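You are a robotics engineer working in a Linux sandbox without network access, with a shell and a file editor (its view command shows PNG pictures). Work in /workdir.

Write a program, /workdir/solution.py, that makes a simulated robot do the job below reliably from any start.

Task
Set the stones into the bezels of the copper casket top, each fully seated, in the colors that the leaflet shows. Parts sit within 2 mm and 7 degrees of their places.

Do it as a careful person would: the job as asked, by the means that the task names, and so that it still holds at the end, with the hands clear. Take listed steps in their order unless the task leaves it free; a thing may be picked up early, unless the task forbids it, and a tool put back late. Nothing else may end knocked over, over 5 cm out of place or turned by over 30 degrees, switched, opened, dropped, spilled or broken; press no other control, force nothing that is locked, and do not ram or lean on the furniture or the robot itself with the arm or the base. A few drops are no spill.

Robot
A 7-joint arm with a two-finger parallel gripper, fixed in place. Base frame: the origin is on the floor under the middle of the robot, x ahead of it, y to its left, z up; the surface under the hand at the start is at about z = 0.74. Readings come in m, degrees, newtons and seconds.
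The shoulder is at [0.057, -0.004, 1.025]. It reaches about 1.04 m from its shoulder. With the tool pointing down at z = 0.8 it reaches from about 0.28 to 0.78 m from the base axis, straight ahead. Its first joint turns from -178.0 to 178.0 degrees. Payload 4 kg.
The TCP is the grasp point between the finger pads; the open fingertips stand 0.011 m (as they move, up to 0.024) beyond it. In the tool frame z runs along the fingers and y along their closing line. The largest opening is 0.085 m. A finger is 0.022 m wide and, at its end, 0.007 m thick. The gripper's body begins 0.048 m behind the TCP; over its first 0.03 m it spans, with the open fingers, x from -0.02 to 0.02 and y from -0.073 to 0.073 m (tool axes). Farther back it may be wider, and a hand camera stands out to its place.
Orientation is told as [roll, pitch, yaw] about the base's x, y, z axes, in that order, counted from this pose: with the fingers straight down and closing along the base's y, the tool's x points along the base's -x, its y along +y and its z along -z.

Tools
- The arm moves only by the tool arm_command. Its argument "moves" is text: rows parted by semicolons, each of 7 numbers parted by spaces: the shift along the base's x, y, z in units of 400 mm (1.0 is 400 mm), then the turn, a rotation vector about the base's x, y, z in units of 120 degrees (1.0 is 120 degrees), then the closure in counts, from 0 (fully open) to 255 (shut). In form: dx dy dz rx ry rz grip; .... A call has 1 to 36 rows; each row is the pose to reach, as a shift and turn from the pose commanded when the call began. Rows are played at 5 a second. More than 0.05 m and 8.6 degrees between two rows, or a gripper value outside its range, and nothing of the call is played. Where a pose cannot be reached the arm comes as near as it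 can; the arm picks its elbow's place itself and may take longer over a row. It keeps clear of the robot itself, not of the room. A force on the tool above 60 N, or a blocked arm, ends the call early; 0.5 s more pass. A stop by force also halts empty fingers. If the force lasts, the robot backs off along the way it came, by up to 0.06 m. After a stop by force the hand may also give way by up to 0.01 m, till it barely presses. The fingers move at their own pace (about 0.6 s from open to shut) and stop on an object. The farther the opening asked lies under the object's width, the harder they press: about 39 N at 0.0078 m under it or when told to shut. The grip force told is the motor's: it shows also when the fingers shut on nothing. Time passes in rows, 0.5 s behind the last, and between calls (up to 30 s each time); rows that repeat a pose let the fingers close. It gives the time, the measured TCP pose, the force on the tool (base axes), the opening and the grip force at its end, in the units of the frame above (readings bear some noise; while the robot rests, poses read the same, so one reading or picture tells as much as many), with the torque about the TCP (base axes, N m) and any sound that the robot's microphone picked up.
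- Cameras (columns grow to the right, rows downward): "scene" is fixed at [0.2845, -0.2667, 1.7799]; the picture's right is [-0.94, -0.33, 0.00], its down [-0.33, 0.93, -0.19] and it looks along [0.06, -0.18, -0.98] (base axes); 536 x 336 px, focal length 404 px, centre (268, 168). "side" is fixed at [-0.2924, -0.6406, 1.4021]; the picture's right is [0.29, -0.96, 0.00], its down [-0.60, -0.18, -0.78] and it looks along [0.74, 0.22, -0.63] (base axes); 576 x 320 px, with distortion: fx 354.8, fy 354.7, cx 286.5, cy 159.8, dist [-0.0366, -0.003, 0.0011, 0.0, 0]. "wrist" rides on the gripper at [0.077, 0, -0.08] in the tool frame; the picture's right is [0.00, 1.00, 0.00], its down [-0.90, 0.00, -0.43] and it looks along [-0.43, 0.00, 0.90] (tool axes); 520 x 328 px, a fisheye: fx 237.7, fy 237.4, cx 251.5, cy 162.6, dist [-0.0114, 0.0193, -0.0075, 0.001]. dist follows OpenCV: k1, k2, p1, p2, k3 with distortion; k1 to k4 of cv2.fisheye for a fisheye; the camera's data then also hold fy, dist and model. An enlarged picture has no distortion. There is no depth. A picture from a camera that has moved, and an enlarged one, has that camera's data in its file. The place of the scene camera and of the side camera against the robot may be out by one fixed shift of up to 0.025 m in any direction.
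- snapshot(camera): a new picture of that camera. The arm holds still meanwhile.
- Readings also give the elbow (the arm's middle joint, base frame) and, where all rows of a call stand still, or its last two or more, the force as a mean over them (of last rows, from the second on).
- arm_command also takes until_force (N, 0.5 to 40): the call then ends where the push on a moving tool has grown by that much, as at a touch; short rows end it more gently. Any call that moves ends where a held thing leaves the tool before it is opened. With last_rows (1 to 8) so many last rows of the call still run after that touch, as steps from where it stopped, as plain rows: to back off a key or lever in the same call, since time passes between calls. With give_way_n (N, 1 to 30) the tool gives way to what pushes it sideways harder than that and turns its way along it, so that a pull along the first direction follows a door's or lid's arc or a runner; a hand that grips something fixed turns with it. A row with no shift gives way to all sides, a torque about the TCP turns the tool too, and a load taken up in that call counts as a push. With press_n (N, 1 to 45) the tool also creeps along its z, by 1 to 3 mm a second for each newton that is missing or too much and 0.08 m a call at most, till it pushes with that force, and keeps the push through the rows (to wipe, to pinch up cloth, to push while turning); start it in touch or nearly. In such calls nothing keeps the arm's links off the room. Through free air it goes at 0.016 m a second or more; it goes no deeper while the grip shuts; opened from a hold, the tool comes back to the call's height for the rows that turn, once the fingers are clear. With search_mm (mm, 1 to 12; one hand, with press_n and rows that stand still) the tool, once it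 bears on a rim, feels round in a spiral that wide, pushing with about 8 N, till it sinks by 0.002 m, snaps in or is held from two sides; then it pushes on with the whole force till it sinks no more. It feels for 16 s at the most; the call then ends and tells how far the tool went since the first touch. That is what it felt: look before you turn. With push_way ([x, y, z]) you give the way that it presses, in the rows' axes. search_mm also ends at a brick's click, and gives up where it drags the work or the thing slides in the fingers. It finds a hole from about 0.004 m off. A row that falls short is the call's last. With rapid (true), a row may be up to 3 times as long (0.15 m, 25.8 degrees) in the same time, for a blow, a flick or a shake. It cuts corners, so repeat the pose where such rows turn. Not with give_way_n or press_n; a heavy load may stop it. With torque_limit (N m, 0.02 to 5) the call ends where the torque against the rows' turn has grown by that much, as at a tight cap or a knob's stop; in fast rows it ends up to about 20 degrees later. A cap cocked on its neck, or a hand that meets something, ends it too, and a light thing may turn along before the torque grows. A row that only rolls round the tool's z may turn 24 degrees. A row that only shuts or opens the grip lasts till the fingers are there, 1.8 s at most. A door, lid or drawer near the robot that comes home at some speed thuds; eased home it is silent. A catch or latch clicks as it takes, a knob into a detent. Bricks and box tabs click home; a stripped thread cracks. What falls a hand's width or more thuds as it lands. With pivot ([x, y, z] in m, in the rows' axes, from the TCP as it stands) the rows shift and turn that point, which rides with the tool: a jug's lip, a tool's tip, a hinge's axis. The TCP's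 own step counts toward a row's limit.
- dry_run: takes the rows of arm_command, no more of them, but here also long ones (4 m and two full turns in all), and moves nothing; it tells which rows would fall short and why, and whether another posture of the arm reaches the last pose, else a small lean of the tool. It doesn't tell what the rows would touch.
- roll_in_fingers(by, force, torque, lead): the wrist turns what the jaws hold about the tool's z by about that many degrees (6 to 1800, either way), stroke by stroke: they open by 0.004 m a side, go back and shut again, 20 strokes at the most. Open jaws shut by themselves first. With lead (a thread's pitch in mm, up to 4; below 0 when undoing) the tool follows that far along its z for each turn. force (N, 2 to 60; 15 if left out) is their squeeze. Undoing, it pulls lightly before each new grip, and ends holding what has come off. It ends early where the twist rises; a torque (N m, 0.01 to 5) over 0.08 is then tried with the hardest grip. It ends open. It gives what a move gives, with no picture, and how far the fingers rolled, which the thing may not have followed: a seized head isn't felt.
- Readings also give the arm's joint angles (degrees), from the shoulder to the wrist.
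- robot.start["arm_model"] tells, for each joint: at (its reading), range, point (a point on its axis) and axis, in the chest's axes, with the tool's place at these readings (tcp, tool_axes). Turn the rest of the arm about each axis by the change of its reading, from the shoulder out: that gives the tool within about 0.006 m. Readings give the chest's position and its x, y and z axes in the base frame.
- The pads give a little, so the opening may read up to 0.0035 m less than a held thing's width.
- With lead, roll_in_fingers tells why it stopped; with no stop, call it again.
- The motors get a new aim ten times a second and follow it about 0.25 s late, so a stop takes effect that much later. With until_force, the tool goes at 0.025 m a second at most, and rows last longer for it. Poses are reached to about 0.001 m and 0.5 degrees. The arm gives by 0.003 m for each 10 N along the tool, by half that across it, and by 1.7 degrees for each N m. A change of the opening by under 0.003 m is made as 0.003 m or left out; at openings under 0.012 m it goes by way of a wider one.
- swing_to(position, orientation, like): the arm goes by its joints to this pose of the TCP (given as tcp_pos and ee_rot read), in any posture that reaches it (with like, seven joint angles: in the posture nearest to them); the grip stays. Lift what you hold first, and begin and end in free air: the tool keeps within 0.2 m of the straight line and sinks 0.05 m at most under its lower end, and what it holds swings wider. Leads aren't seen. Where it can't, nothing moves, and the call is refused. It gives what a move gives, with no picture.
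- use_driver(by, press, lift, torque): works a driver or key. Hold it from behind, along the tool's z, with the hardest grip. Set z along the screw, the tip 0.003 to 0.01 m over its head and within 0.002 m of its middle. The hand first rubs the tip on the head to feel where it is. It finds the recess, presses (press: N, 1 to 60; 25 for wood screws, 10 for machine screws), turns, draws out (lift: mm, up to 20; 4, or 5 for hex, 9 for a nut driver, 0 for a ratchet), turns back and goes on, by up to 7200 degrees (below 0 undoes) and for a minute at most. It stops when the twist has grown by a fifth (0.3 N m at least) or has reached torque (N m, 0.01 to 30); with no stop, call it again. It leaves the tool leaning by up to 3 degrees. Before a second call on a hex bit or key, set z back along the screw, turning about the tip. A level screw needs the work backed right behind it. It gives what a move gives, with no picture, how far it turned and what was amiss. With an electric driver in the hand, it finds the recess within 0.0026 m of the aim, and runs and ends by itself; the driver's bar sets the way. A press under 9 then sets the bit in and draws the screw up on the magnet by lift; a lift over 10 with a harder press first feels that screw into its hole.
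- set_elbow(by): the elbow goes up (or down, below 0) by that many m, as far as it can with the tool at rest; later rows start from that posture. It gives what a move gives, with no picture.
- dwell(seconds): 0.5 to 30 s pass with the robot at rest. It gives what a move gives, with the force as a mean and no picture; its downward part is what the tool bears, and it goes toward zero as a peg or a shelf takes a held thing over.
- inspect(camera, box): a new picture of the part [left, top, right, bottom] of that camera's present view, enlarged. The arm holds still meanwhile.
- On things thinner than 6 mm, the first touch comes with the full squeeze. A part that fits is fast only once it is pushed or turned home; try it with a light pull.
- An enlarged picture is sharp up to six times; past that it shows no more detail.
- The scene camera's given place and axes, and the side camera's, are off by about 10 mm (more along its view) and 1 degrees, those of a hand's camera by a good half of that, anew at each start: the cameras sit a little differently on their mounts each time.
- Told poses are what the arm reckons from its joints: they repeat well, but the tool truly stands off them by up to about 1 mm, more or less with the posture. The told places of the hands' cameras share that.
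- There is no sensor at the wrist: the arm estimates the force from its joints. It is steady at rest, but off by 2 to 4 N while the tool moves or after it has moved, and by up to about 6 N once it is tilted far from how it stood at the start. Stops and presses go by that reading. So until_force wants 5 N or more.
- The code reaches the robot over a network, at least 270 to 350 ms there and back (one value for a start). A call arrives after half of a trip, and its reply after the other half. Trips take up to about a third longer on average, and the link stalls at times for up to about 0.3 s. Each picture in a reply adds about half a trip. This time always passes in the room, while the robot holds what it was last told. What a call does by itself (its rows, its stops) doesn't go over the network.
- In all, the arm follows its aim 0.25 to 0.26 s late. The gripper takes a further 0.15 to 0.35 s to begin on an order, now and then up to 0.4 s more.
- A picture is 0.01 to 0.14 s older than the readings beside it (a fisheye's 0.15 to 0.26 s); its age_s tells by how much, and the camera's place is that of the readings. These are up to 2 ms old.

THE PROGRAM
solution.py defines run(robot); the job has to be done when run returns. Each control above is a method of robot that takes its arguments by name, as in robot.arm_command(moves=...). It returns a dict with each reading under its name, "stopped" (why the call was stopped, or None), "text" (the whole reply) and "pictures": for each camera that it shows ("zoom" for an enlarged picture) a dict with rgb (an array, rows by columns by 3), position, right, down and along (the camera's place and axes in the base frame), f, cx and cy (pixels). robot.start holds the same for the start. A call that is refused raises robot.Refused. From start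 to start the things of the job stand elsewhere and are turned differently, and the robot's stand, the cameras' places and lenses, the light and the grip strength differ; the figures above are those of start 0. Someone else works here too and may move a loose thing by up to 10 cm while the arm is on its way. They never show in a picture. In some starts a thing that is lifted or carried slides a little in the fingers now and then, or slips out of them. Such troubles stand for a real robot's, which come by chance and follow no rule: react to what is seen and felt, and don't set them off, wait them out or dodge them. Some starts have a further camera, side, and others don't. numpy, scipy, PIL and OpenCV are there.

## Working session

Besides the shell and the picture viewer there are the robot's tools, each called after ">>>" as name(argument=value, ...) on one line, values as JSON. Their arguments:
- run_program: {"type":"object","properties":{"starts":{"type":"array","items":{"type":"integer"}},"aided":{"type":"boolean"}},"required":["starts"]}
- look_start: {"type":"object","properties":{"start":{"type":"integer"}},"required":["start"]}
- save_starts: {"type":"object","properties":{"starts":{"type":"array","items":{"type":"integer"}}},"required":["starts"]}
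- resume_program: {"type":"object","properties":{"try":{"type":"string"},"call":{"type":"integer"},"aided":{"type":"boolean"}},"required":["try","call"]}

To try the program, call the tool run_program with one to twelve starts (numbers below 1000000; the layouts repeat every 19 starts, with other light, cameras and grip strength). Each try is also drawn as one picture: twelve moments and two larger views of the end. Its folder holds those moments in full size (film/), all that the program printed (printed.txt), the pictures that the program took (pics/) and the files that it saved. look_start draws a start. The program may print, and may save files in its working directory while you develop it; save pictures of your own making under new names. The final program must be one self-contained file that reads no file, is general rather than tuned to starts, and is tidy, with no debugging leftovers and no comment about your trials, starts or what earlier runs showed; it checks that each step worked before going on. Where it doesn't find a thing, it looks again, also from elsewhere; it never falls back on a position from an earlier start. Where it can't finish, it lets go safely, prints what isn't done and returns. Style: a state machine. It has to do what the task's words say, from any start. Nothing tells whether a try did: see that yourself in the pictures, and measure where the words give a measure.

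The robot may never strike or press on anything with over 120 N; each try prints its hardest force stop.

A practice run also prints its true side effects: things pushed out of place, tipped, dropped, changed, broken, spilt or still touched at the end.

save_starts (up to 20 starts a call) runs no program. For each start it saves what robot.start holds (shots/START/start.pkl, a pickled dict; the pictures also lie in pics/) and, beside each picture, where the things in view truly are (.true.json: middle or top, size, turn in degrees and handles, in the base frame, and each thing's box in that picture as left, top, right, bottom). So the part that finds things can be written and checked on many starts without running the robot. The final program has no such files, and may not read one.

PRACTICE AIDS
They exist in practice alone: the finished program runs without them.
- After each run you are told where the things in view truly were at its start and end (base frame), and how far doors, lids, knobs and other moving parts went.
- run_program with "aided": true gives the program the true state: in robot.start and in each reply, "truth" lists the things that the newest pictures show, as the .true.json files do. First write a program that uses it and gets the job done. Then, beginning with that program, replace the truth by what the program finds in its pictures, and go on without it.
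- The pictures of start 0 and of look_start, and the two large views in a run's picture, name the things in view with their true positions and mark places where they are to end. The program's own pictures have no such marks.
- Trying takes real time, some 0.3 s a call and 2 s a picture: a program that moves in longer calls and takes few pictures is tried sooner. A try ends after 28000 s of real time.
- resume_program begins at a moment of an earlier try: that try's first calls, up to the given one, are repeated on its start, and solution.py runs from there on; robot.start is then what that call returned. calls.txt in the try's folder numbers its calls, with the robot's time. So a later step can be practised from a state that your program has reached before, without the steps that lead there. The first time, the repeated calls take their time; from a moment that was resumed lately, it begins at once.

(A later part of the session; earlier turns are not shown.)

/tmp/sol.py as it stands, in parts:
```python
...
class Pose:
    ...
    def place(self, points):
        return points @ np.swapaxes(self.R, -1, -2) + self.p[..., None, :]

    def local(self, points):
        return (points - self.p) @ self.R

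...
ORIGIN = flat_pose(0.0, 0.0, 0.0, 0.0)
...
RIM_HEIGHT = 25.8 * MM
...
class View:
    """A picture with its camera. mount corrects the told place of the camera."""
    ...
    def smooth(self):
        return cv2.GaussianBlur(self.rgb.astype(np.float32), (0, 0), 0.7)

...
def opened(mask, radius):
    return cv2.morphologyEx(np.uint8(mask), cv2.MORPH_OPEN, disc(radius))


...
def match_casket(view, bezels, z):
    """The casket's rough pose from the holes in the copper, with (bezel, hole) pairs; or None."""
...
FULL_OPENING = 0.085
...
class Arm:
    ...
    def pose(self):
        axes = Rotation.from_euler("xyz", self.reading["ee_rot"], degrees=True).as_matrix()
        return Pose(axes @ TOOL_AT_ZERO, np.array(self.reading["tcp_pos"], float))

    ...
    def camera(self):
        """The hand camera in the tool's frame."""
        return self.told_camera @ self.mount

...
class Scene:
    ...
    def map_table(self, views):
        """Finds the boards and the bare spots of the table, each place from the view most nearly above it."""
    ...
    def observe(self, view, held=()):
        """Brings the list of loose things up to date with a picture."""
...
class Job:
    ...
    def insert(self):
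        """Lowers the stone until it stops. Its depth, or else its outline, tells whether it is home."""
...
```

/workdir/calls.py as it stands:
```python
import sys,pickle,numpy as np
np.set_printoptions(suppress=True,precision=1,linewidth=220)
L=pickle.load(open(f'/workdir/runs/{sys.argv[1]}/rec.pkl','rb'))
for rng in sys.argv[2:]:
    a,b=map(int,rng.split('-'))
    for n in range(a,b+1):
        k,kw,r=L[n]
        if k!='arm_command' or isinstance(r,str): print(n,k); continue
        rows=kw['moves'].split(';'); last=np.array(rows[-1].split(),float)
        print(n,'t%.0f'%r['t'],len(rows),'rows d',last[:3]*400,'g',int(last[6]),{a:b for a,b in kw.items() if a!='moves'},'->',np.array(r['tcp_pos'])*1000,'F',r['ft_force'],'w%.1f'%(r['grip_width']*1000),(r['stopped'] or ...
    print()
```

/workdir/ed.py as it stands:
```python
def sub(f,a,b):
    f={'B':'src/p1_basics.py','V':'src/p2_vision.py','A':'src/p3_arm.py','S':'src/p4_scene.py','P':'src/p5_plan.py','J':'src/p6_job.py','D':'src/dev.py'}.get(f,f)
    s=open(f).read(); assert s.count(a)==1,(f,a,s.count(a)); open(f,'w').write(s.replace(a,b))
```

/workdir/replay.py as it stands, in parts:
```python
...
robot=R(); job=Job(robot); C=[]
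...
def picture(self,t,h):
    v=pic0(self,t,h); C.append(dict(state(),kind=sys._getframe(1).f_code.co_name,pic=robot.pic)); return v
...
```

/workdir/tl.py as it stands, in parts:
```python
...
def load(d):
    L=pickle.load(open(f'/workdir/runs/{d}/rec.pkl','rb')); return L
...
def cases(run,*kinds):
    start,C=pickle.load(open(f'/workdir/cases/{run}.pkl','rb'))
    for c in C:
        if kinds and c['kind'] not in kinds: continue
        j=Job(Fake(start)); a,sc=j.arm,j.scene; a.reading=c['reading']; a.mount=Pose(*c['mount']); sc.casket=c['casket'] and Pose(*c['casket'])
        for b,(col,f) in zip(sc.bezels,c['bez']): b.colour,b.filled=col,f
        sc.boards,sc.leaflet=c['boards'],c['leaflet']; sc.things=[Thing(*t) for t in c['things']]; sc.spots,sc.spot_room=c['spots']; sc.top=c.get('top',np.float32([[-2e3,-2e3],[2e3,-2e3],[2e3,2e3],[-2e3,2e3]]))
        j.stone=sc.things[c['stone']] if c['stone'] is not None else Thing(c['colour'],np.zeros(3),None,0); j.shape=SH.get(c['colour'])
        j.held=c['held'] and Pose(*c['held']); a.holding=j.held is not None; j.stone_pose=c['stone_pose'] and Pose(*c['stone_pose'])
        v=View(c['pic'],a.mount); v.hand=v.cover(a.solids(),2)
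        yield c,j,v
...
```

```bash
cd /workdir && python3 - <<'E'
from ed import sub
sub('V','''# A pixel has a colour where a*u + b*v + c > 0 for all its rows; u = log(R/G), v = log(B/G).
''','''# A pixel has a colour where a*u + b*v + c > 0 for all its rows; u = log(R/G), v = log(B/G),
# once the camera's colour cast is taken out, which leaves the green table at TABLE_CHROMA.
TABLE_CHROMA = (-0.15, -0.155)
''')
sub('V','''    """A picture with its camera. mount corrects the told place of the camera."""

    def __init__(self, picture, mount=None):
        self.rgb, self.f = picture["rgb"], picture["f"]
''','''    """A picture with its camera. mount corrects the told place of the camera, cast its colours."""

    def __init__(self, picture, mount=None, cast=(0.0, 0.0)):
        self.rgb, self.f, self.cast = picture["rgb"], picture["f"], np.array(cast)
''')
sub('V','''        return cv2.GaussianBlur(self.rgb.astype(np.float32), (0, 0), 0.7)
''','''        gains = np.exp(-np.insert(self.cast, 1, 0.0))
        return cv2.GaussianBlur(np.float32(self.rgb * gains), (0, 0), 0.7)
''')
sub('V','''    def project(self, points):
        q = self.pose.local(points)''','''    def table_cast(self):
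        """The camera's colour cast as the table shows it, if enough of the table is in view."""
        u, v = self.chroma
        green = opened((u + v < -0.18) & (np.abs(u - v) < 0.35) & (self.smooth[..., 1] > 45), 2) > 0
        if green.mean() < 0.1:
            return self.cast
        return self.cast + 1.08 * (np.median([u[green], v[green]], axis=1) - TABLE_CHROMA)

    def project(self, points):
        q = self.pose.local(points)''')
sub('A','''self.opening, self.holding, self.mount = FULL_OPENING, False, ORIGIN
''','''self.opening, self.holding = FULL_OPENING, False
        self.mount, self.cast = ORIGIN, np.zeros(2)
''')
sub('A','''View(reply["pictures"]["zoom"], self.mount)''','''View(reply["pictures"]["zoom"], self.mount, self.cast)''')
sub('J','''        view = View(self.arm.robot.start["pictures"]["scene"])
''','''        overview = self.arm.robot.start["pictures"]["scene"]
        view = View(overview, cast=View(overview).table_cast())
''')
sub('J','''            if place is not None:
                match = match_casket(self.arm.picture(place, 0.26), self.scene.bezels, place[2] + RIM_HEIGHT)
''','''            if place is not None:
                self.arm.cast = self.arm.picture(place, 0.26).table_cast()
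                match = match_casket(self.arm.picture(place, 0.26), self.scene.bezels, place[2] + RIM_HEIGHT)
''')
E
python3 - <<'E'
import re
s=open('/workdir/tl.py').read()
s=s.replace("    for c in C:\n        if kinds","    cast=View(C[0]['pic']).table_cast() if not os.environ.get('NOCAST') else np.zeros(2)\n    for c in C:\n        if kinds").replace("v=View(c['pic'],a.mount)","a.cast=cast; v=View(c['pic'],a.mount,cast)")
open('/workdir/tl.py','w').write(s)
E
for r in 016_start21 016_start33 016_start36; do python3 replay.py $r; done
cat > t18.py <<'E'
from tl import *
for run in sys.argv[1:]:
    C=list(cases(run,'survey')); n0=C[0][0]['n']; C=[x for x in C if x[0]['n']<n0+14]
    j=C[-1][1]; sc=j.scene; V=[x[2] for x in C]; sc.map_table(V); sc.things=[]
    for v in V: sc.observe(v)
    vv=V[2]; print(run,j.arm.cast,'after',vv.table_cast()-j.arm.cast,''.join(sorted(t.colour[:1] or '-' for t in sc.things)),[(np.linalg.norm(np.diff(b[:3],axis=0),axis=1)*1000).round().tolist() for b in sc.boards],len(sc.spots))
E
python3 t18.py $(ls cases | sed 's/.pkl//')
```

```text
110 cases
158 cases
113 cases
008_start13 [-0.005  0.031] after [0.004 0.005] --bbggggppppprry [[213.0, 213.0], [212.0, 212.0]] 187
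008_start7 [ 0.054 -0.041] after [0.    0.004] -bbggggppppprry [[212.0, 212.0], [213.0, 212.0]] 210
009_start10 [-0.033 -0.03 ] after [-0.     0.003] --bbggggppppprry [[212.0, 212.0], [213.0, 213.0]] 175
009_start13 [-0.006  0.031] after [0.004 0.004] --bbggggppppprry [[213.0, 212.0], [213.0, 212.0]] 183
009_start5 [ 0.023 -0.065] after [-0.002  0.001] --bbggggppppprry [[212.0, 212.0], [212.0, 212.0]] 204
009_start7 [ 0.054 -0.041] after [-0.     0.002] --bbggggppppprry [[212.0, 212.0], [212.0, 212.0]] 213
015_start13 [-0.004  0.032] after [0.003 0.004] --bbggggppppprry [[212.0, 213.0], [212.0, 212.0]] 194
015_start31 [-0.003  0.021] after [-0.001  0.003] --bbggggppppprry [[212.0, 212.0], [212.0, 212.0]] 155
015_start35 [ 0.016 -0.03 ] after [-0.002  0.001] --bbggggppppprry [[213.0, 213.0], [213.0, 213.0]] 183
015_start37 [ 0.026 -0.019] after [-0. -0.] --bbggggppppprry [[213.0, 213.0], [212.0, 212.0]] 208
016_start21 [-0.009  0.009] after [-0.002  0.001] --bbggggppppprry [[213.0, 213.0], [212.0, 213.0]] 186
016_start22 [-0.026  0.065] after [-0.     0.003] --bbggggppppprry [[212.0, 212.0], [212.0, 212.0]] 192
016_start23 [-0.08   0.073] after [-0.    -0.002] --bbggggppppprry [[213.0, 213.0], [212.0, 212.0]] 179
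016_start27 [-0.041  0.076] after [0.002 0.003] --bbggggppppprry [[212.0, 212.0], [213.0, 213.0]] 178
016_start33 [0.005 0.029] after [0.003 0.007] --bbggggppppprry [[212.0, 213.0], [213.0, 212.0]] 208
016_start36 [-0.028  0.003] after [-0.001  0.003] --bbggggppppprry [[212.0, 213.0], [213.0, 212.0]] 203
```

```bash
cd /workdir && python3 - <<'E'
from ed import sub
sub('V','''self.cast + 1.08 * (np.median([u[green], v[green]], axis=1) - TABLE_CHROMA)''','''self.cast + np.median([u[green], v[green]], axis=1) - TABLE_CHROMA''')
E
python3 an.py 016_start3 | cut -c1-170; for r in 23 27; do grep -E "PUT|after_|EXC|STOP|press|WRIG|NOTRACK" runs/016_start$r/log.txt | grep -v "tilt 9[0-9] drop" | cut -c1-150; done; cat src/p5_plan.py
```

```text
== 016_start33
107 197 look>plan tilt 27 yaw -29.0 [ 166.2 -544.4 755.5] T[pur d[0.2 0.6 0.5] yaw -29 tilt 28] 10 fits, best lead ('0.58', '0.36') purple
119 197 plan>approach c11.8 w20 firm 1 pick -12,5/48 -> PUT 15,0/93 tilt 0 drop 1.1 
149 267 look>plan tilt 29 yaw 113.4 [ 295.5 -738.5 755. ] T[pur d[-0.5 0.5 0. ] yaw 113 tilt 29] 4 fits, best lead ('0.47', '0.98') purple
155 267 plan>approach c14.5 w20 firm 1 pick -18,10/12 -> PUT -45,-0/-92 tilt 0 drop 1.1 
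 STOP stopped in row 25: the held thing left the tool; the commanded pose is now the measured one []
161 285 put_down EXC Slipped()
163 287 after_slip>survey 
 REFUSED swing_to it found no way there; nothing moved
164 304 survey>choose --bbggggprr boards 2 spots 195 STRAIGHTEN [-31.9, 52.7, 77.1, 71.0, -6.2, 84.6, -82.4]
240 421 aim>insert dheld [-0.2 -0.1 0. ] [-0. 0. 1.1] casket [ 443.7 -352.8] -136.3 out-0.07 adj3.57
257 453 aim>insert dheld [-0.7 -0.2 0. ] [-0. 0. -0.] casket [ 442.8 -352.5] -135.8 out-0.43 adj2.58
282 509 look>plan tilt 135 yaw -142.8 [ 174. -647.2 749.5] T[red d[1. 0.8 0.5] yaw 41 tilt 134] 4 fits, best lead ('1.42', '0.94') red
288 509 plan>approach c23.3 w18 firm 1 pick 8,-4/-58 -> PUT -38,0/-4 tilt 90 drop 2.2 
302 542 look>plan tilt 137 yaw 90.2 [632.1 38.1 749.4] T[red d[ 0.1 -0.9 0.4] yaw -180 tilt 134] 1 fits, best lead ('0.75', '1.53') red
307 542 plan>approach c22.9 w18 firm 1 pick 17,0/-4 -> PUT -30,0/4 tilt 90 drop 1.7 
321 572 look>plan tilt 91 yaw 173.5 [587.5 -31.1 749. ] T[red d[-0.5 -0.1 -0. ] yaw -180 tilt 90] 1 fits, best lead ('0.46', '1.09') red
326 572 plan>approach c13.9 w18 firm 1 pick 24,-0/3 -> PUT -60,-0/-4 tilt 8 drop 2.0 
373 661 insert>release err [-0.2 -0.4 -1.2] F [-3.5, 2.2, 8.2] 
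378 688 look>plan tilt 92 yaw -123.7 [ 771.4 -141.8 748.9] T[red d[ 0.4 -0.8 -0.1] yaw -48 tilt 90] 10 fits, best lead ('0.79', '0.62') red
390 688 plan>approach c18.2 w18 firm 1 pick -5,1/52 -> PUT -60,0/-4 tilt 38 drop 1.2 
391 694 approach>choose adj1.92
394 694 choose>look red [ 770. -143. 749.] r0.72 setbacks 1 
394 706 look>plan tilt 90 yaw 27.5 [ 771. -141.9 749.4] T[red d[ 0. -0.9 0.4] yaw -48 tilt 90] 4 fits, best lead ('0.53', '1.03') red
402 706 plan>approach c18.0 w18 firm 1 pick -8,0/54 -> PUT -60,0/-4 tilt 38 drop 1.2 
403 711 approach>choose adj2.31
406 711 choose>look red [ 770. -142. 749.] r0.72 setbacks 2 
406 717 look>plan tilt 90 yaw -19.4 [ 771.2 -141.8 749.2] T[red d[ 0.2 -0.8 0.2] yaw -48 tilt 90] 1 fits, best lead ('0.51', '0.78') red
411 717 plan>approach c23.1 w18 firm 1 pick -15,1/54 -> PUT -15,0/11 tilt 90 drop 1.1 
425 746 look>plan tilt 91 yaw -97.8 [659.4 38.1 749.1] T[red d[ 0.4 -0.9 0.1] yaw -75 tilt 90] 1 fits, best lead ('0.62', '0.93') red
429 746 plan>approach c16.1 w18 firm 1 pick 16,2/11 -> PUT -60,0/96 tilt 15 drop 1.2 
 STOP stopped in row 24: the held thing left the tool; the commanded pose is now the measured one []
455 794 carry EXC Slipped()
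456 796 after_slip>survey 
457 815 survey>choose --r boards 2 spots 230 STRAIGHTEN [-62.8, 9.5, 1.0, 98.8, -0.5, 46.4, 0.5]
469 831 look>plan tilt 179 yaw 32.0 [ 501.2 -162.3 748.4] T[red d[-0.8 -1.3 0.4] yaw -148 tilt 180] 7 fits, best lead ('0.65', '0.51') red
477 831 plan>approach c23.6 w18 firm 1 pick 30,-1/-37 -> PUT -60,0/-4 tilt 90 drop 1.8 
491 869 look>plan tilt 90 yaw -94.2 [693.8 36.6 749.1] T[red d[ 0.8 -1.4 0.1] yaw -90 tilt 90] 1 fits, best lead ('0.69', '1.31') red
496 869 plan>approach c15.7 w18 firm 1 pick 8,3/-4 -> PUT -60,0/3 tilt 23 drop 1.2 
529 944 inspect>None s n 16 max [0.56, 0.59, 0.71]
cpu 39
se max 0.70 adj max 3.57 left -1.2..1.0
== 016_start36
61 100 insert>release err [-0.3 -0.1 1.1] F [-1.0, 1.1, 1.0] 
112 182 insert>aim err [ 0.3 -0.6 18.7] F [0.0, 0.3, -1.6] se1.78
117 208 insert EXC Blocked()
123 210 after_block>put_down se1.94 WRIGGLE t: 205.6 tcp_pos: [0.3517, -0.3582, 0.7942] ee_rot: [0.5, 0.7, 168.6] ft_force: [3.6, -5.1, 5.2] mean force: [-1.16, -0.16, 8.
197 336 aim>insert dheld [ 0.8 -0.2 0. ] [-0. -0. -0.] casket [ 401.4 -365.5] -135.8 out0.92 adj2.49
203 350 look>plan tilt 91 yaw 147.5 [ 383.8 -579.6 749.4] T[gre d[ 0.8 -0.6 0.4] yaw 147 tilt 90] 1 fits, best lead ('0.46', '1.04') green
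207 350 plan>approach c21.2 w40 firm 1 pick 7,6/117 -> PUT -60,0/3 tilt 23 drop 1.2 
252 440 aim>insert dheld [ 0.3 -0.6 0. ] [-0. -0. -0.3] casket [ 401.7 -366.2] -135.7 out0.80 adj2.94
309 544 insert>release err [-0.1 -0.2 1.5] F [-0.8, 1.7, 1.2] se0.29
351 619 inspect>None s n 16 max [0.59, 0.68, 0.68]
cpu 21
se max 0.71 adj max 2.94 left -0.4..1.5
49 86 plan>approach c15.7 w24 firm 1 pick -56,-4/-22 -> PUT 30,-0/77 tilt 30 drop 1.8 
82 143 plan>approach c15.2 w24 firm 1 pick 34,-3/118 -> PUT -60,0/-3 tilt 23 drop 1.0 
414 700 plan>approach c26.3 w20 firm 1 pick -22,-4/40 -> PUT -60,0/-1 tilt 105 drop 1.0 
   STOP stopped in row 7: the held thing left the tool; the commanded pose is now the measured one []
456 784 put_down EXC Slipped()
458 786 after_slip>survey  
493 854 plan>approach c17.7 w17 firm 1 pick -22,-0/-68 -> PUT -15,50/-62 tilt 40 drop 6.7 
649 1131 insert>release err [ 0.5 -0.1  0.9] F [-4.0, 2.0, 7.8] se5.70 WRIGGLE t: 1131.0 tcp_pos: [0.4357, -0.4795, 0.7918] ee_rot: [0.1, -0.1, 75.0] 
661 1142 plan>approach c14.9 w40 firm 1 pick -22,0/-11 -> PUT -22,0/-55 tilt 0 drop 1.1 
816 1396 plan>approach c11.0 w18 firm 1 pick 1,1/49 -> PUT -0,0/19 tilt 0 drop 1.1 
854 1461 plan>approach c17.4 w18 firm 1 pick 8,1/125 -> PUT -60,0/-1 tilt 23 drop 6.6 
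873 1498 plan>approach c12.8 w18 firm 1 pick -43,-7/35 -> PUT 22,0/-100 tilt 0 drop 1.1 
903 1550 plan>approach c17.4 w18 firm 1 pick 8,1/126 -> PUT -60,0/-1 tilt 23 drop 6.6 
922 1588 plan>approach c13.0 w18 firm 1 pick -35,-7/36 -> PUT 30,0/63 tilt 0 drop 2.1 
939 1615 plan>approach c13.8 w18 firm 1 pick 29,1/62 -> PUT -60,-0/-3 tilt 0 drop 3.0 
981 1705 plan>approach c18.3 w18 firm 1 pick -24,-0/-55 -> PUT 30,0/92 tilt 38 drop 1.2 
86 166 plan>approach c16.4 w24 firm 1 pick 21,-15/-71 -> PUT -60,0/1 tilt 30 drop 3.6 
216 397 plan>approach c11.2 w20 firm 1 pick 9,-3/5 -> PUT -0,0/-89 tilt 0 drop 2.4 
263 479 plan>approach c25.6 w34 firm 1 pick 30,1/109 -> PUT -60,0/4 tilt 89 drop 3.5 
343 622 plan>approach c11.5 w20 firm 1 pick 0,-5/19 -> PUT 7,0/-82 tilt 0 drop 1.8 
649 1153 plan>approach c18.1 w18 firm 1 pick 37,-2/68 -> PUT -60,0/1 tilt 38 drop 1.7 
705 1262 plan>approach c15.8 w18 firm 1 pick 7,1/0 -> PUT -60,0/4 tilt 23 drop 2.2 
768 1385 plan>approach c13.7 w18 firm 1 pick -53,-1/-20 -> PUT 22,0/77 tilt 0 drop 1.1 

# ---------------------------------------------------------------- planning

APPROACH = 0.035    # how far the hand stands off before it closes in on a stone
HOVER = 0.025       # how far over its seat a stone is held for a last look
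ALIGNED = np.cos(np.radians(1.0))


@dataclass(eq=False)
class Grasps:
    """Ways to hold a stone (or one of them), with the tool's poses in the stone's frame."""
    tool: Pose
    width: np.ndarray
    firm: np.ndarray      # the stone won't turn as the fingers shut
    square: np.ndarray    # held across its width and from above, as it goes into a bezel
    family: np.ndarray    # the same for grasps that differ only by a small shift
    cost: np.ndarray

    def __getitem__(self, index):
        return Grasps(*(values[index] for values in vars(self).values()))


@dataclass(eq=False)
class Plan:
    """A grasp, and where it takes the stone: into a bezel or, without one, onto the table."""
    grasp: Grasps
    goal: Pose
    bezel: Bezel
    cost: float


def pinches(shape, axis, down):
    """All grasps that close along an axis. Both directions are in the stone's frame."""
    reach = shape.skin @ axis
    across = np.abs(shape.holds @ axis).max() > ALIGNED or (shape is ROUND and abs(axis[2]) < 0.03)
    lengthwise, upended = abs(axis[0]) > ALIGNED and not across, abs(axis[2]) > ALIGNED
    firm, width = across or lengthwise or upended, np.ptp(reach)
    # Taken askew, a stone turns about its middle until the pads hold it by its wall, or by base and crown.
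    ways = np.vstack([shape.holds, -shape.holds, UP, -UP])
    final = axis if firm else ways[(ways @ axis).argmax()]
    skew = angle_between(final, axis)
    contacts = [(patch - shape.middle) @ turn(swing(final, axis)).T + shape.middle for patch in shape.patches(final)]
    middle = np.mean([c.mean(0) for c in contacts], axis=0)
    middle += axis * ((reach.max() + reach.min()) / 2 - axis @ middle)
    straight = -UP if across else down
    pitch, side, depth, shift = np.array(list(product(
        np.arange(-180, 180, 7.5), (1, -1), np.array([-1, 1, 2.5, 4, 6, 8]) * MM,
        np.array([-8, -5, -2.5, 0, 2.5, 5, 8]) * MM))).T
    z = turn(np.outer(pitch, axis)) @ unit(straight - axis * (straight @ axis))
    y = np.outer(side, axis)
    x = np.cross(y, z)
    # How much of each patch of contact lies well within its pad.
    margins = [np.minimum(PAD_HALF - np.abs(x @ (c - middle).T - shift[:, None]), depth[:, None] - z @ (c - middle).T)
               for c in contacts]
    hold = np.min([np.clip(margin / ((2.5 + skew / 10) * MM), 0, 1).mean(1) for margin in margins], axis=0)
    lean, askew = angle_between(z, down), abs(axis @ down)
    # Between its ends a stone is held only just; near that line it jumps out of the fingers.
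    risk = 2.5 if lengthwise else 0.0 if firm else 2.0 + skew / 15
    cost = 3 * (1 - hold) + lean / 90 + risk + np.abs(shift) / 0.02 + 6 * np.maximum(x @ down - 0.45, 0) + 3 * askew
    tool = Pose(np.stack([x, y, z], axis=-1), middle + z * (depth - tip_reach(width))[:, None] + x * shift[:, None])
    grasps = Grasps(tool, np.full(len(z), width), np.full(len(z), firm), across & (np.abs(pitch) < 16),
                    pitch * side + 1000 * side, cost)
    return grasps[(lean < 63) & (hold > (0.45 if lengthwise else 0.25)) & (askew < 0.62) & (skew < 50)]


def drop_height(shape, tool, width, down):
    """How far the stone hangs over level ground that the fingers touch. down is in the stone's frame."""
    along = (down[..., None, :] @ tool.R)[..., 0, :]
    fingers = ((tool.p * down).sum(-1) + PAD_HALF * np.abs(along[..., 0])
               + (width / 2 + PAD_THICKNESS) * np.abs(along[..., 1]) + tip_reach(width) * along[..., 2])
    return fingers - shape.support(down)


def landing_cost(shape, down, down_before, firm):
    """What it costs to let a stone go with this side down: above all the regrasps still to come."""
    tilt, turned = angle_between(down, -UP), angle_between(down, down_before)
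    fall = np.maximum(shape.support(down) - down @ shape.middle - shape.half[1], 0)
    cost = np.min([np.where(tilt < 43, 10 + tilt / 10, np.inf),
                   np.where(np.abs(tilt - 90) < 22, 20 + np.abs(tilt - 90) / 5 + fall / 0.005, np.inf),
                   np.where(turned < 9, 30.0, np.inf)], axis=0)
    return np.where(firm | (turned < 27), cost, np.inf)


def retreat(hand):
    """Where the hand draws back to once it has let go. A rolled one slides out from under the stone."""
    back, rolled = -hand.R[..., 2], np.abs(hand.R[..., 2, 1:2]) > 0.2
    return hand.shifted(0.022 * np.where(rolled, unit(back * [1, 1, 0.25]), back))


class Planner:
    """Plans in the scene as it is now, leaving out the stone that is to be moved."""
    # The tool's pitch and roll for letting a stone go, and how far the stone may then fall.
    RELEASES = np.array([(pitch, 0.0, 0.011) for pitch in np.arange(-60.0, 43.0, 3.75)]
                        + [(pitch, side * roll, drop) for pitch in (-15.0, -7.5, 0.0, 7.5, 15.0) for side in (1, -1)
                           for roll, drop in ((25.0, 0.006), (50.0, 0.0015))])

    def __init__(self, arm, scene, stone=None):
        self.arm, self.scene = arm, scene
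        self.relief = scene.obstacles(but=stone)

    @cached_property
    def roomy(self):
        return self.relief.grown(0.01)

    @cached_property
    def margins(self):
        """The relief with ever smaller margins, and the cost of not keeping each."""
        return [(self.roomy, 0.4), (self.relief.grown(5 * MM), 1.0),
                (self.relief.grown(2.5 * MM), 2.5), (self.relief.grown(1 * MM), np.inf)]

    def crowding(self, poses, points):
        """For each pose of these points: 0 with room to spare, infinite if they would touch something."""
        cost = np.zeros(len(poses.p))
        for first in range(0, len(cost), 400):
            placed = poses[first:first + 400].place(points)
            open_cases = np.arange(len(placed))
            for relief, price in self.margins:
                open_cases = open_cases[relief.gap(placed[open_cases]) < 0.9 * MM]
                cost[first + open_cases] = price
        return cost

    def effort(self, poses, width):
        """Strain and crowding of the hand around a stone of that width."""
        cost = 2 * self.arm.strain(poses)
        points = self.arm.bulk(width, width + PLAY)
        tips = points[points[:, 2] > points[:, 2].max() - 0.1 * MM]
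        hopeful = np.isfinite(cost) & (self.relief.gap(poses.place(tips[::3])) > 0.9 * MM)
        cost[~hopeful] = np.inf
        cost[hopeful] += self.crowding(poses[hopeful], points)
        return cost

    def fits(self, pose, width):
        return np.isfinite(self.effort(Pose.stack([pose]), width)[0])

    # --- routes

    def route(self, start, goal, cargo=()):
        """Poses that take the hand up, over everything, and down to the goal; or None."""
        points = np.vstack([self.arm.bulk(0.018, max(self.arm.opening, 0.05)), *cargo])
        tallest = self.scene.table + RIM_HEIGHT - BEZEL_DEPTH + STONE_HEIGHT

        def drawn_in(pose, by):
            radius = self.arm.radius(pose.p)
            return Pose(pose.R, self.arm.around(self.arm.azimuth(pose.p), min(radius, max(radius - by, 0.55)), pose.p[2]))

        for pull in (0.0, 0.08, 0.16, 0.3):
            stops = [start, drawn_in(start, pull), drawn_in(goal, pull), goal] if pull else [start, goal]
            path = Pose.stack([start] + [q for a, b in zip(stops, stops[1:]) for q in self.arm.arc(a, b)])
            placed = path.place(points)
            lack = 0.007 - np.minimum(self.roomy.gap(placed), placed[..., 2].min(-1) - tallest)
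            cruise = (path.p[:, 2] + lack)[lack > 0].max(initial=-np.inf)
            path = path.raised(np.maximum(cruise - path.p[:, 2], 0))
            if lack.max() < 0.09 and np.isfinite(self.arm.strain(path[1:])).all():
                rise = self.arm.line(start, path[0], 0.02) + [path[0]] if cruise > start.p[2] + 2 * MM else []
                sink = [path[-1]] + self.arm.line(path[-1], goal, 0.02) if cruise > goal.p[2] else []
                return rise + list(path[1:]) + sink
        return None

    def viewpoints(self, target, used=(), distance=0.18):
        """Poses from which the hand camera sees a stone clearly, best first: steeply from above,
        or else from a direction well apart from those used."""
        offset, pitch, dip = np.array(list(product(
            np.arange(-150.0, 151.0, 30.0), (-45.0, -35.0, -22.0, -10.0, 0.0, 12.0), (-24.0, -14.0, -4.0, 5.0)))).T
        poses = self.arm.viewpoint(target, tool_axes(self.arm.azimuth(target) + offset, pitch), distance, dip)
        eyes = poses.point(self.arm.camera.p)
        slant = angle_between(eyes - target, UP)
        cost = 2 * self.arm.strain(poses) + np.abs(offset - self.arm.spin(self.arm.pose)) / 150 + np.abs(pitch) / 60
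        if len(used):
            apart = np.min([angle_between(eyes - target, eye - target) for eye in used], axis=0)
            cost += np.maximum(38 - apart, 0) / 8 + np.abs(slant - 38) / 12
        else:
            cost += np.maximum(slant - 6, 0) / 8
        foot = target + 8 * MM * level(np.arange(0.0, 360.0, 45.0)) - 6 * MM * UP
        sight_lines = foot[:, None] + (eyes[:, None, None] - foot[:, None]) * np.geomspace(0.02, 1, 24)[:, None]
        cost += 8 * (self.relief.gap(sight_lines) < 0).mean(1)
        cost[self.roomy.gap(poses.place(self.arm.bulk(0.05, FULL_OPENING))) < 0.012] = np.inf
        return [poses[k] for k in np.argsort(cost)[:12] if np.isfinite(cost[k])]

    # --- taking a stone to its bezel, or to where it is easier to take

    def grasps(self, shape, pose):
        """All grasps that the hand can make on a stone where it lies."""
        down = -pose.R[2]
        first = unit(np.cross(UP, down)) if abs(down[2]) < 0.995 else np.array([0.0, 1.0, 0.0])
        axes, found = [], []
        for axis in chain(shape.holds, np.eye(3)[::2], turn(np.outer(np.arange(0.0, 180.0, 15.0), down)) @ first):
            if abs(axis @ down) < 0.62 and all(abs(axis @ other) < 0.995 for other in axes):
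                axes.append(axis)
        for number, axis in enumerate(axes):
            grasps = pinches(shape, axis, down)
            if len(grasps.cost):
                grasps.cost += self.effort(pose @ grasps.tool, grasps.width[0])
                grasps.family += 10000 * number
                found.append(grasps[np.isfinite(grasps.cost)])
        return [grasps for grasps in found if len(grasps.cost)]

    def settings(self, shape, grasps, bezels):
        """Plans that take the stone straight into one of these bezels."""
        plans = []
        for group in grasps:
            group = group[group.square]
            group = group[drop_height(shape, group.tool, group.width, -UP) < -BEZEL_DEPTH - 0.9 * MM]
            group = group[np.argsort(group.cost)[:6 if shape is ROUND else 24]]
            for bezel, angle in product(bezels if len(group.cost) else [], shape.turns[::2 if shape is ROUND else 1]):
                seat = self.scene.seat(bezel) @ flat_pose(0, 0, 0, angle)
                if self.relief.gap(seat.place(shape.vertices * [1, 1, 0])) < -BEZEL_DEPTH - 5 * MM:
                    continue
                hands = seat @ group.tool
                cost = group.cost + self.effort(hands, group.width[0]) + np.abs(self.arm.spin(hands)) / 400
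                if np.isfinite(cost.min()):
                    plans.append(Plan(group[cost.argmin()], seat, bezel, cost.min()))
        return sorted(plans, key=lambda plan: plan.cost)

    def put_downs(self, shape, pose, grasps):
        """Plans that put the stone on a bare spot, turned as far toward upright as can be; best first."""
        pitch, roll, most_drop = self.RELEASES.T
        releases, down_before, options = tool_axes(0.0, pitch, roll), -pose.R[2], []
        for group in grasps:
            down = np.swapaxes(group.tool.R @ -releases[:, 2].T, 1, 2)
            drop = np.maximum(drop_height(shape, group.tool[:, None], group.width[:, None], down), 0)
            # Let go from a rolled hand, a stone topples as it should only over the edge that it lay on.
            steady = (roll == 0) | (np.abs(wrap(heading(down) - heading(down_before))) < 9)
            cost = (group.cost[:, None] + landing_cost(shape, down, down_before, group.firm[:, None])
                    + np.where(steady & (drop < most_drop), drop / 0.004, np.inf)
                    + np.hypot(pitch, roll) / 90 + np.maximum(pitch - 30, 0) / 10)
            for family in np.unique(group.family):
                own = np.where(group.family[:, None] == family, cost, np.inf)
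                k, release = np.unravel_index(own.argmin(), own.shape)
                if np.isfinite(own[k, release]):
                    options.append((own[k, release], group[k], releases[release]))
        options.sort(key=lambda option: option[0])
        for first in range(0, min(len(options), 60), 6):
            plans = [self._placed(shape, pose.p, *option) for option in options[first:first + 6]]
            yield from sorted((plan for plan in plans if np.isfinite(plan.cost)), key=lambda plan: plan.cost)

    def _placed(self, shape, source, cost, grasp, release):
        """The best spot and heading for letting a stone go with the tool leaning as in release."""
        spots, room = self.scene.spots, self.scene.spot_room
        for thing in self.scene.things:
            room = np.minimum(room, np.linalg.norm((spots - thing.centre)[:, :2], axis=1) - 0.015)
        radius, away = self.arm.radius(spots), np.linalg.norm(spots - self.scene.casket.p, axis=1)
        usable = (room > 0.04) & (radius > 0.33) & (radius < 0.66) & (away < 0.5)
        if not usable.any():
            return Plan(grasp, None, None, np.inf)
        headings = np.arange(0.0, 360.0, 15.0)
        spots, room, away = (np.repeat(values[usable], len(headings), axis=0) for values in (spots, room, away))
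        R = yaw(np.tile(headings, usable.sum())) @ release @ grasp.tool.R.T
        down, hand = -R[0, 2], grasp.tool.place(self.arm.bulk(grasp.width, grasp.width + PLAY))
        height = max(shape.support(down), (hand @ down).max()) + 1.1 * MM
        stones = Pose(R, (spots - R @ shape.middle) * [1, 1, 0] + UP * (self.scene.table + height))
        hands, next_hands = stones @ grasp.tool, self._next_hands(shape, stones)
        merit = np.max if shape is TEARDROP and down[2] < -0.7 else np.min
        costs = np.maximum(0.09 - room, 0) * 25 + np.linalg.norm(spots - source, axis=1) + away
        rough = costs + 2 * self.arm.strain(hands) + 2 * merit([self.arm.strain(q) for q in next_hands], axis=0)
        best = np.argsort(rough)[:60]
        costs = (costs[best] + np.maximum(*(self.effort(q[best], grasp.width) for q in (hands, retreat(hands))))
                 + np.minimum(merit([self.effort(q[best], 0.02) for q in next_hands], axis=0), 12))
        return Plan(grasp, stones[best[costs.argmin()]], None, cost + costs.min())

    def _next_hands(self, shape, stones):
        """Where the hand would go to take these stones up again, once they have come to rest."""
        length, up = stones.R[..., 0], stones.R[..., 2]
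        if abs(up[0, 2]) < 0.5:
            ways = [tool_axes(heading(up) + angle) for angle in (90, -90)]
        else:
            ways = [tool_axes(heading(length) + angle, 0.0 if up[0, 2] > 0 else -52.0) for angle in (0, 180)]
        middle = stones.point(shape.middle) * [1, 1, 0] + UP * (self.scene.table + 0.013)
        return [Pose(R, middle).backed(tip_reach(0.02) - 2 * MM) for R in ways]

    def plans(self, shape, pose, bezels):
        """Everything that could be done with a stone, best first."""
        grasps = self.grasps(shape, pose)
        settings = self.settings(shape, grasps, bezels)
        yield from [plan for plan in settings if plan.cost < 9][:5]
        yield from self.put_downs(shape, pose, grasps)

    def whole_way(self, shape, pose, plan):
        """The poses of a plan, from where the hand is to where it lets go; or None."""
        grasp, release = pose @ plan.grasp.tool, plan.goal @ plan.grasp.tool
        cargo = [plan.grasp.tool.local(shape.vertices[::7])]
        there = self.route(self.arm.pose, grasp.backed(APPROACH))
        onward = self.route(grasp, release.raised(HOVER), cargo)
        if there is None or onward is None or not self.fits(grasp.backed(APPROACH), plan.grasp.width):
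            return None
        return there + [grasp] * 2 + onward + [release] * 2
```

```bash
cd /workdir && awk '$1>=96 && $1<=150' runs/016_start36/log.txt | cut -c1-420; python3 calls.py 016_start36 108-124
```

```text
97 156 release>choose filled True T[pur d[ 1.  -0.8  0.6] yaw -45 tilt 0] se0.39
100 156 choose>look purple [ 179. -451.  749.] r0.47 setbacks 0 
100 162 look>plan tilt 0 yaw -174.6 [ 181.2 -449.7  748.5] T[pur d[1.2 0.3 0.5] yaw -174 tilt 0] fit(0.38,1.88)
104 162 plan>approach c1.7 w20 firm 1 pick -0,-0/81 -> bezel4 -0,0/42 tilt 0 drop 21.1 
105 167 approach>grasp tilt 0 yaw -174.8 [ 180.7 -449.8  748.5] T[pur d[0.7 0.2 0.5] yaw -174 tilt 0] adj0.45
107 172 grasp>carry w 20.5 f 31 
111 175 aim>insert dheld [ 1.2 -0.3  0.2] [-0.   0.2 -0.4] casket [ 403.8 -368.2] -135.3 out1.74 adj1.68
112 182 insert>aim err [ 0.3 -0.6 18.7] F [0.0, 0.3, -1.6] se1.78
116 182 aim>insert dheld [1.1 0.3 0. ] [ 0.  -0.1 -1.1] casket [ 404.  -367.9] -135.2 out1.23 adj0.76
117 208 insert EXC Blocked()
123 210 after_block>put_down  se1.94 WRIGGLE t: 205.6 tcp_pos: [0.3517, -0.3582, 0.7942] ee_rot: [0.5, 0.7, 168.6] ft_force: [3.6, -5.1, 5.2] mean force: [-1.16, -0.16, 8.18] moment: [-0.01, -0.34, 0.09] grip_width: 0.0205 grasp_force: 31.2 joint angles: [-54.7, 39.2, -5.4, 103.1, 5.6, 37.0, 34.6] elbow: [0.2088, -0.2199, 1.3511] joints allow  se0.87
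124 223 put_down>choose  
131 223 choose>look purple [ 164. -328.  749.] r0.34 setbacks 0 
131 227 look>plan tilt 0 yaw -163.1 [ 162.7 -328.6  748.5] T[pur d[ 0.7 -0.6  0.5] yaw -163 tilt 0] fit(0.35,1.71)
135 227 plan>approach c1.7 w20 firm 1 pick -0,0/91 -> bezel4 -0,0/42 tilt 0 drop 21.1 
136 230 approach>grasp tilt 0 yaw -163.3 [ 162.4 -328.5  748.5] T[pur d[ 0.4 -0.5  0.5] yaw -163 tilt 0] adj0.52
138 236 grasp>carry w 20.5 f 31 
142 239 aim>insert dheld [ 0.7 -0.4 -0. ] [ 0.  -0.1 -1.1] casket [ 401.  -365.9] -136.3 out1.02 adj0.43
143 245 insert>release err [ 0.2  0.2 -0.4] F [-0.9, 1.3, 1.4] 
145 248 release>choose filled True T[pur d[0.2 0.1 0.6] yaw 171 tilt 0] se0.30
148 248 choose>look purple [ 247. -649.  758.] r0.68 setbacks 0 
148 257 look>plan tilt 0 yaw 12.6 [ 246.  -648.7  757.5] T[pur d[ 1.  -0.7  0.5] yaw 12 tilt 0] fit(0.38,1.25)
108 t170 6 rows d [  0.1   0.1 -25.9] g 171 {'until_force': 7.0} -> [ 174.  -449.9  768.7] F [-0.2, 0.3, 0.6] w27.9 
109 t172 2 rows d [0. 0. 0.] g 255 {} -> [ 173.9 -450.1  769.2] F [-0.6, -0.7, 1.2] w20.5 
110 t175 10 rows d [179.8  89.8  46.1] g 255 {} -> [ 353.9 -360.6  815.5] F [-1.9, 1.3, -0.5] w20.5 
111 inspect
112 t177 3 rows d [ -1.5   0.6 -12.3] g 255 {} -> [ 352.8 -359.7  802.7] F [-1.1, 1.4, 0.4] w20.5 
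113 t180 15 rows d [ -0.4  -0.3 -18.2] g 255 {'until_force': 10.0} -> [ 352.9 -359.5  796.6] F [-1.7, 1.9, 0.7] w20.5 stopped in row 9: the force on the tool changed by as much a J [-55.3, 39.7, -6.4, 101.3, 6.2, 39.6, 36.0]
114 inspect
115 t182 4 rows d [ 0.  0. 14.] g 255 {} -> [ 352.7 -360.6  810.6] F [0.0, 0.3, -1.6] w20.5 
116 inspect
117 t184 2 rows d [-1.2  1.4 -6. ] g 255 {} -> [ 351.5 -358.6  804.7] F [-0.6, 1.6, 0.6] w20.5 
118 t188 16 rows d [  0.   -0.6 -18.8] g 255 {'until_force': 10.0} -> [ 352.7 -359.1  796.6] F [-0.2, 0.9, 3.0] w20.5 stopped in row 12: the force on the tool changed by as much  J [-54.9, 39.4, -5.9, 102.0, 5.9, 38.6, 34.8]
119 inspect
120 t206 2 rows d [0. 0. 0.] g 255 {'press_n': 10.0, 'search_mm': 2.5, 'push_way': [0, 0, -1]} -> [ 351.7 -358.2  794.2] F [3.6, -5.1, 5.2] w20.5 
121 inspect
122 t208 4 rows d [ 0.  0. 14.] g 255 {} -> [ 347.4 -353.1  802.8] F [-0.3, 1.4, -1.8] w20.5 
123 t210 5 rows d [ 0.  0. 40.] g 255 {} -> [ 347.9 -353.1  842.9] F [-1.0, 2.0, -2.2] w20.5 
124 t212 8 rows d [-192.4   22.9  -46. ] g 255 {} -> [ 155.1 -330.3  797. ] F [-0.6, 0.4, 0.0] w20.5 
```

```bash
cd /workdir && cat t14.py; python3 t14.py 016_start36:111,116,142
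```

```text
exec(open('tl.py').read())
ims=[]
for spec in sys.argv[1:]:
    run,ns=spec.split(':'); ns=list(map(int,ns.split(',')))
    for c,j,v in cases(run,'aim'):
        if c['n'] not in ns: continue
        a,sc,sh=j.arm,j.scene,j.shape; ex=a.pose@j.held; s=silhouette(v,j.stone.colour,ex.point(sh.middle),0.015,sc.look_alikes(j.stone))
        k=2; im=cv2.resize(bright(v),None,fx=k,fy=k); draw(im,v,ex.place(sh.vertices),(0,255,255),k); planes(im,v,s,k,(255,0,0))
        for q in a.solids()[::3]: draw(im,v,q,(255,255,0),k)
        sc.track(v,j.carried()); b=sc.bezels[c['bezel']]; draw(im,v,sc.casket.place(b.rim[0]),(255,0,255),k)
        T=near_truth(c,ex.p); print(run,c['n'],'expected-truth in tool',(a.pose.R.T@(ex.point(sh.middle)-T['centre'])*1000).round(1),'yaw %.1f'%heading(ex.R[:,0]),T['yaw'],T['tilt'])
        ims.append(crop(im,v,ex.p*0.8+0.2*sc.seat(b).p+UP*0.006,k,440,560))
save(ims,4)
016_start36 111 expected-truth in tool [ 0.5 -0.2 -5.8] yaw 170.9 173.0 21
016_start36 116 expected-truth in tool [ 0.5 -0.6 -3.3] yaw 170.9 174.0 7
016_start36 142 expected-truth in tool [-0.5  0.4  0.5] yaw 171.3 173.0 0
```

View /workdir/v/a.png

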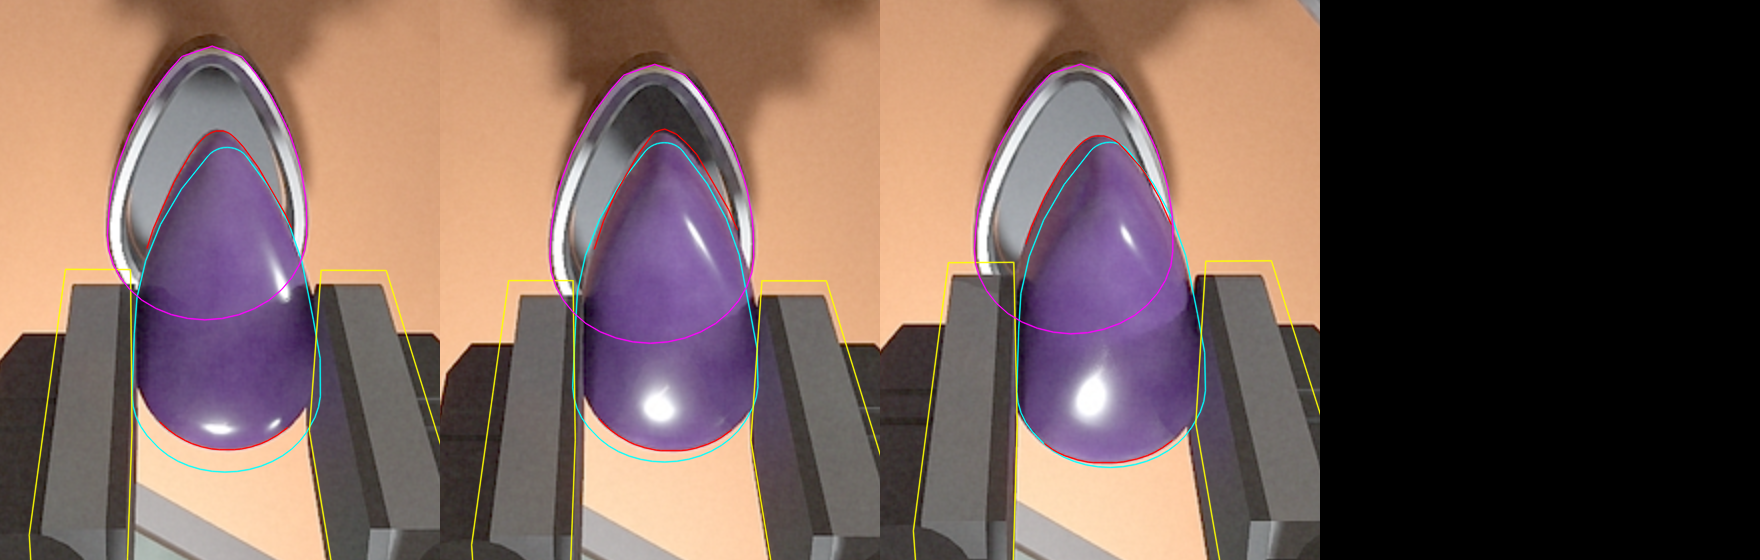

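```bash
cd /workdir && python3 - <<'E'
import pickle
for run in ('016_start36','016_start23'):
    L=pickle.load(open(f'runs/{run}/rec.pkl','rb'))
    for n,r in enumerate(L):
        if 'search_mm' in r[1]: print(run,n,r[2]['text'][:900].replace('\n',' | '),'\n')
E
awk '$1>=630 && $1<=662' runs/016_start23/log.txt | cut -c1-200; python3 calls.py 016_start23 640-660; python3 t14.py 016_start23:$(awk '$1>=630 && $1<=662 && /aim>/{printf "%s,",$1}' runs/016_start23/log.txt | sed 's/,$//')
```

```text
016_start36 120 t: 205.6 | tcp_pos: [0.3517, -0.3582, 0.7942] | ee_rot: [0.5, 0.7, 168.6] | ft_force: [3.6, -5.1, 5.2] | mean force: [-1.16, -0.16, 8.18] | moment: [-0.01, -0.34, 0.09] | grip_width: 0.0205 | grasp_force: 31.2 | joint angles: [-54.7, 39.2, -5.4, 103.1, 5.6, 37.0, 34.6] | elbow: [0.2088, -0.2199, 1.3511] | joints allow a turn about the tool's z of: [270.0, -190.0] | the tool went since the first touch: [-0.0012, 0.0007, -0.0023] | chest position: [0.0001, 0.0001, 1.0247] | chest axes: [[1.0, 0.0, 0.0], [0.0, 1.0, 0.0001], [0.0, -0.0001, 1.0]] 

016_start23 652 t: 1131.0 | tcp_pos: [0.4357, -0.4795, 0.7918] | ee_rot: [0.1, -0.1, 75.0] | ft_force: [-4.0, 2.0, 7.8] | mean force: [-1.89, 0.2, 8.36] | moment: [0.12, 0.14, -0.1] | grip_width: 0.0178 | grasp_force: 38.7 | joint angles: [-52.5, 54.7, -1.0, 67.3, 0.9, 58.1, -53.5] | elbow: [0.265, -0.2761, 1.2678] | joints allow a turn about the tool's z of: [150.0, -260.0] | the tool went since the first touch: [0.0007, 0.0001, -0.0004] | chest position: [-0.0002, 0.0001, 1.0246] | chest axes: [[1.0, 0.0, 0.0002], [0.0, 1.0, -0.0002], [-0.0002, 0.0002, 1.0]] 

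632 1078 choose>look green [ 510. -140.  748.] r0.47 setbacks 0 
632 1084 look>plan tilt 3 yaw 39.4 [ 510.5 -138.2  750.7] T[gre d[ 0.5 -0.2  2.7] yaw 39 tilt 0] fit(0.55,0.71)
636 1084 plan>approach c1.9 w18 firm 1 pick 0,3/64 -> bezel6 -0,0/-50 tilt 0 drop 21.1 
637 1089 approach>grasp tilt 3 yaw 40.2 [ 510.2 -138.   750.6] T[gre d[0.2 0.  2.6] yaw 39 tilt 0] adj0.44
639 1094 grasp>carry w 17.8 f 38 
643 1100 aim>insert dheld [0.4 0.1 0.2] [ 0.   0.3 -1.3] casket [ 483.2 -398. ] -134.8 out0.79 adj1.55
644 1108 insert>aim err [-0.3  0.3 15.6] F [0.1, -1.0, -2.2] se3.56
648 1108 aim>insert dheld [ 0.6 -0.   0.1] [ 0.   0.2 -0.6] casket [ 483.4 -397.5] -134.8 out0.73 adj0.74
649 1131 insert>release err [ 0.5 -0.1  0.9] F [-4.0, 2.0, 7.8] se5.70 WRIGGLE t: 1131.0 tcp_pos: [0.4357, -0.4795, 0.7918] ee_rot: [0.1, -0.1, 75.0] ft_force: [-4.0, 2.0, 7.8] mean force: [-1.89, 0.2
653 1134 release>choose filled True T[gre d[-0.  -1.1  0.4] yaw -110 tilt 0] se0.56
656 1134 choose>look green [ 803. -238.  757.] r0.78 setbacks 0 
656 1142 look>plan tilt 0 yaw 61.7 [ 802.4 -237.7  757.3] T[gre d[-0.6  0.3  0.3] yaw -118 tilt 0] fit(0.56,1.81)
661 1142 plan>approach c14.9 w40 firm 1 pick -22,0/-11 -> PUT -22,0/-55 tilt 0 drop 1.1 
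662 1146 approach>grasp tilt 0 yaw 61.7 [ 802.1 -237.8  757.2] T[gre d[-0.9  0.2  0.2] yaw -118 tilt 0] adj0.20
640 t1092 5 rows d [  0.8  -1.1 -24.6] g 176 {'until_force': 7.0} -> [ 509.6 -137.9  771.7] F [0.6, 1.2, 1.4] w26.2 
641 t1094 2 rows d [0. 0. 0.] g 255 {} -> [ 509.4 -137.9  771.8] F [0.7, 1.5, 1.8] w17.8 
642 t1100 26 rows d [ -74.6 -342.4   43.8] g 255 {} -> [ 435.  -480.7  815.9] F [0.0, -0.4, -0.9] w17.8  J [-53.9, 53.0, -3.9, 66.4, 3.9, 60.7, -52.5]
643 inspect
644 t1102 3 rows d [ -0.1   0.4 -12.4] g 255 {} -> [ 434.9 -480.3  803.7] F [-0.1, -2.0, 1.5] w17.8 
645 t1106 16 rows d [  0.    0.  -18.9] g 255 {'until_force': 10.0} -> [ 434.5 -480.   792.6] F [-1.1, -0.6, 2.4] w17.8 stopped in row 16: the force on the tool changed by as much  J [-54.0, 54.8, -3.5, 67.2, 3.0, 58.3, -53.3]
646 inspect
647 t1108 4 rows d [ 0.  0. 14.] g 255 {} -> [ 434.6 -480.   806.4] F [0.1, -1.0, -2.2] w17.8 
648 inspect
649 t1109 1 rows d [ 0.6  0.6 -2.8] g 255 {} -> [ 435.1 -478.9  803.3] F [-0.4, 0.4, -0.5] w17.8 
650 t1113 15 rows d [  0.1  -0.5 -18.4] g 255 {'until_force': 10.0} -> [ 434.8 -479.4  792.5] F [-1.5, -0.3, 2.0] w17.8 stopped in row 15: the force on the tool changed by as much  J [-53.7, 54.7, -3.0, 67.3, 2.6, 58.2, -53.6]
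651 inspect
652 t1131 2 rows d [0. 0. 0.] g 255 {'press_n': 10.0, 'search_mm': 2.5, 'push_way': [0, 0, -1]} -> [ 435.7 -479.5  791.8] F [-4.0, 2.0, 7.8] w17.8 
653 t1133 2 rows d [0. 0. 0.] g 178 {} -> [ 435.5 -479.5  791.9] F [-0.6, 0.1, 0.0] w25.5 
654 t1134 3 rows d [ 0.  0. 35.] g 178 {} -> [ 436.8 -478.   821.8] F [0.3, -0.3, -0.8] w25.5 
655 inspect
656 t1138 13 rows d [311.2 248.8  25.9] g 75 {} -> [ 748.1 -229.9  848. ] F [0.1, -1.9, 0.8] w60.5  J [-23.7, 62.3, -16.9, 42.3, 16.6, 67.4, -6.1]
657 inspect
658 dry_run
659 t1142 8 rows d [-40.   14.3 -48.1] g 75 {} -> [ 707.8 -215.2  799.9] F [1.9, -1.4, 1.6] w60.5 
660 inspect

016_start23 643 expected-truth in tool [ 0.3  0.1 -1.7] yaw -110.1 -110.0 3
016_start23 648 expected-truth in tool [-0.4 -0.3 -2. ] yaw -110.4 -110.0 2
```

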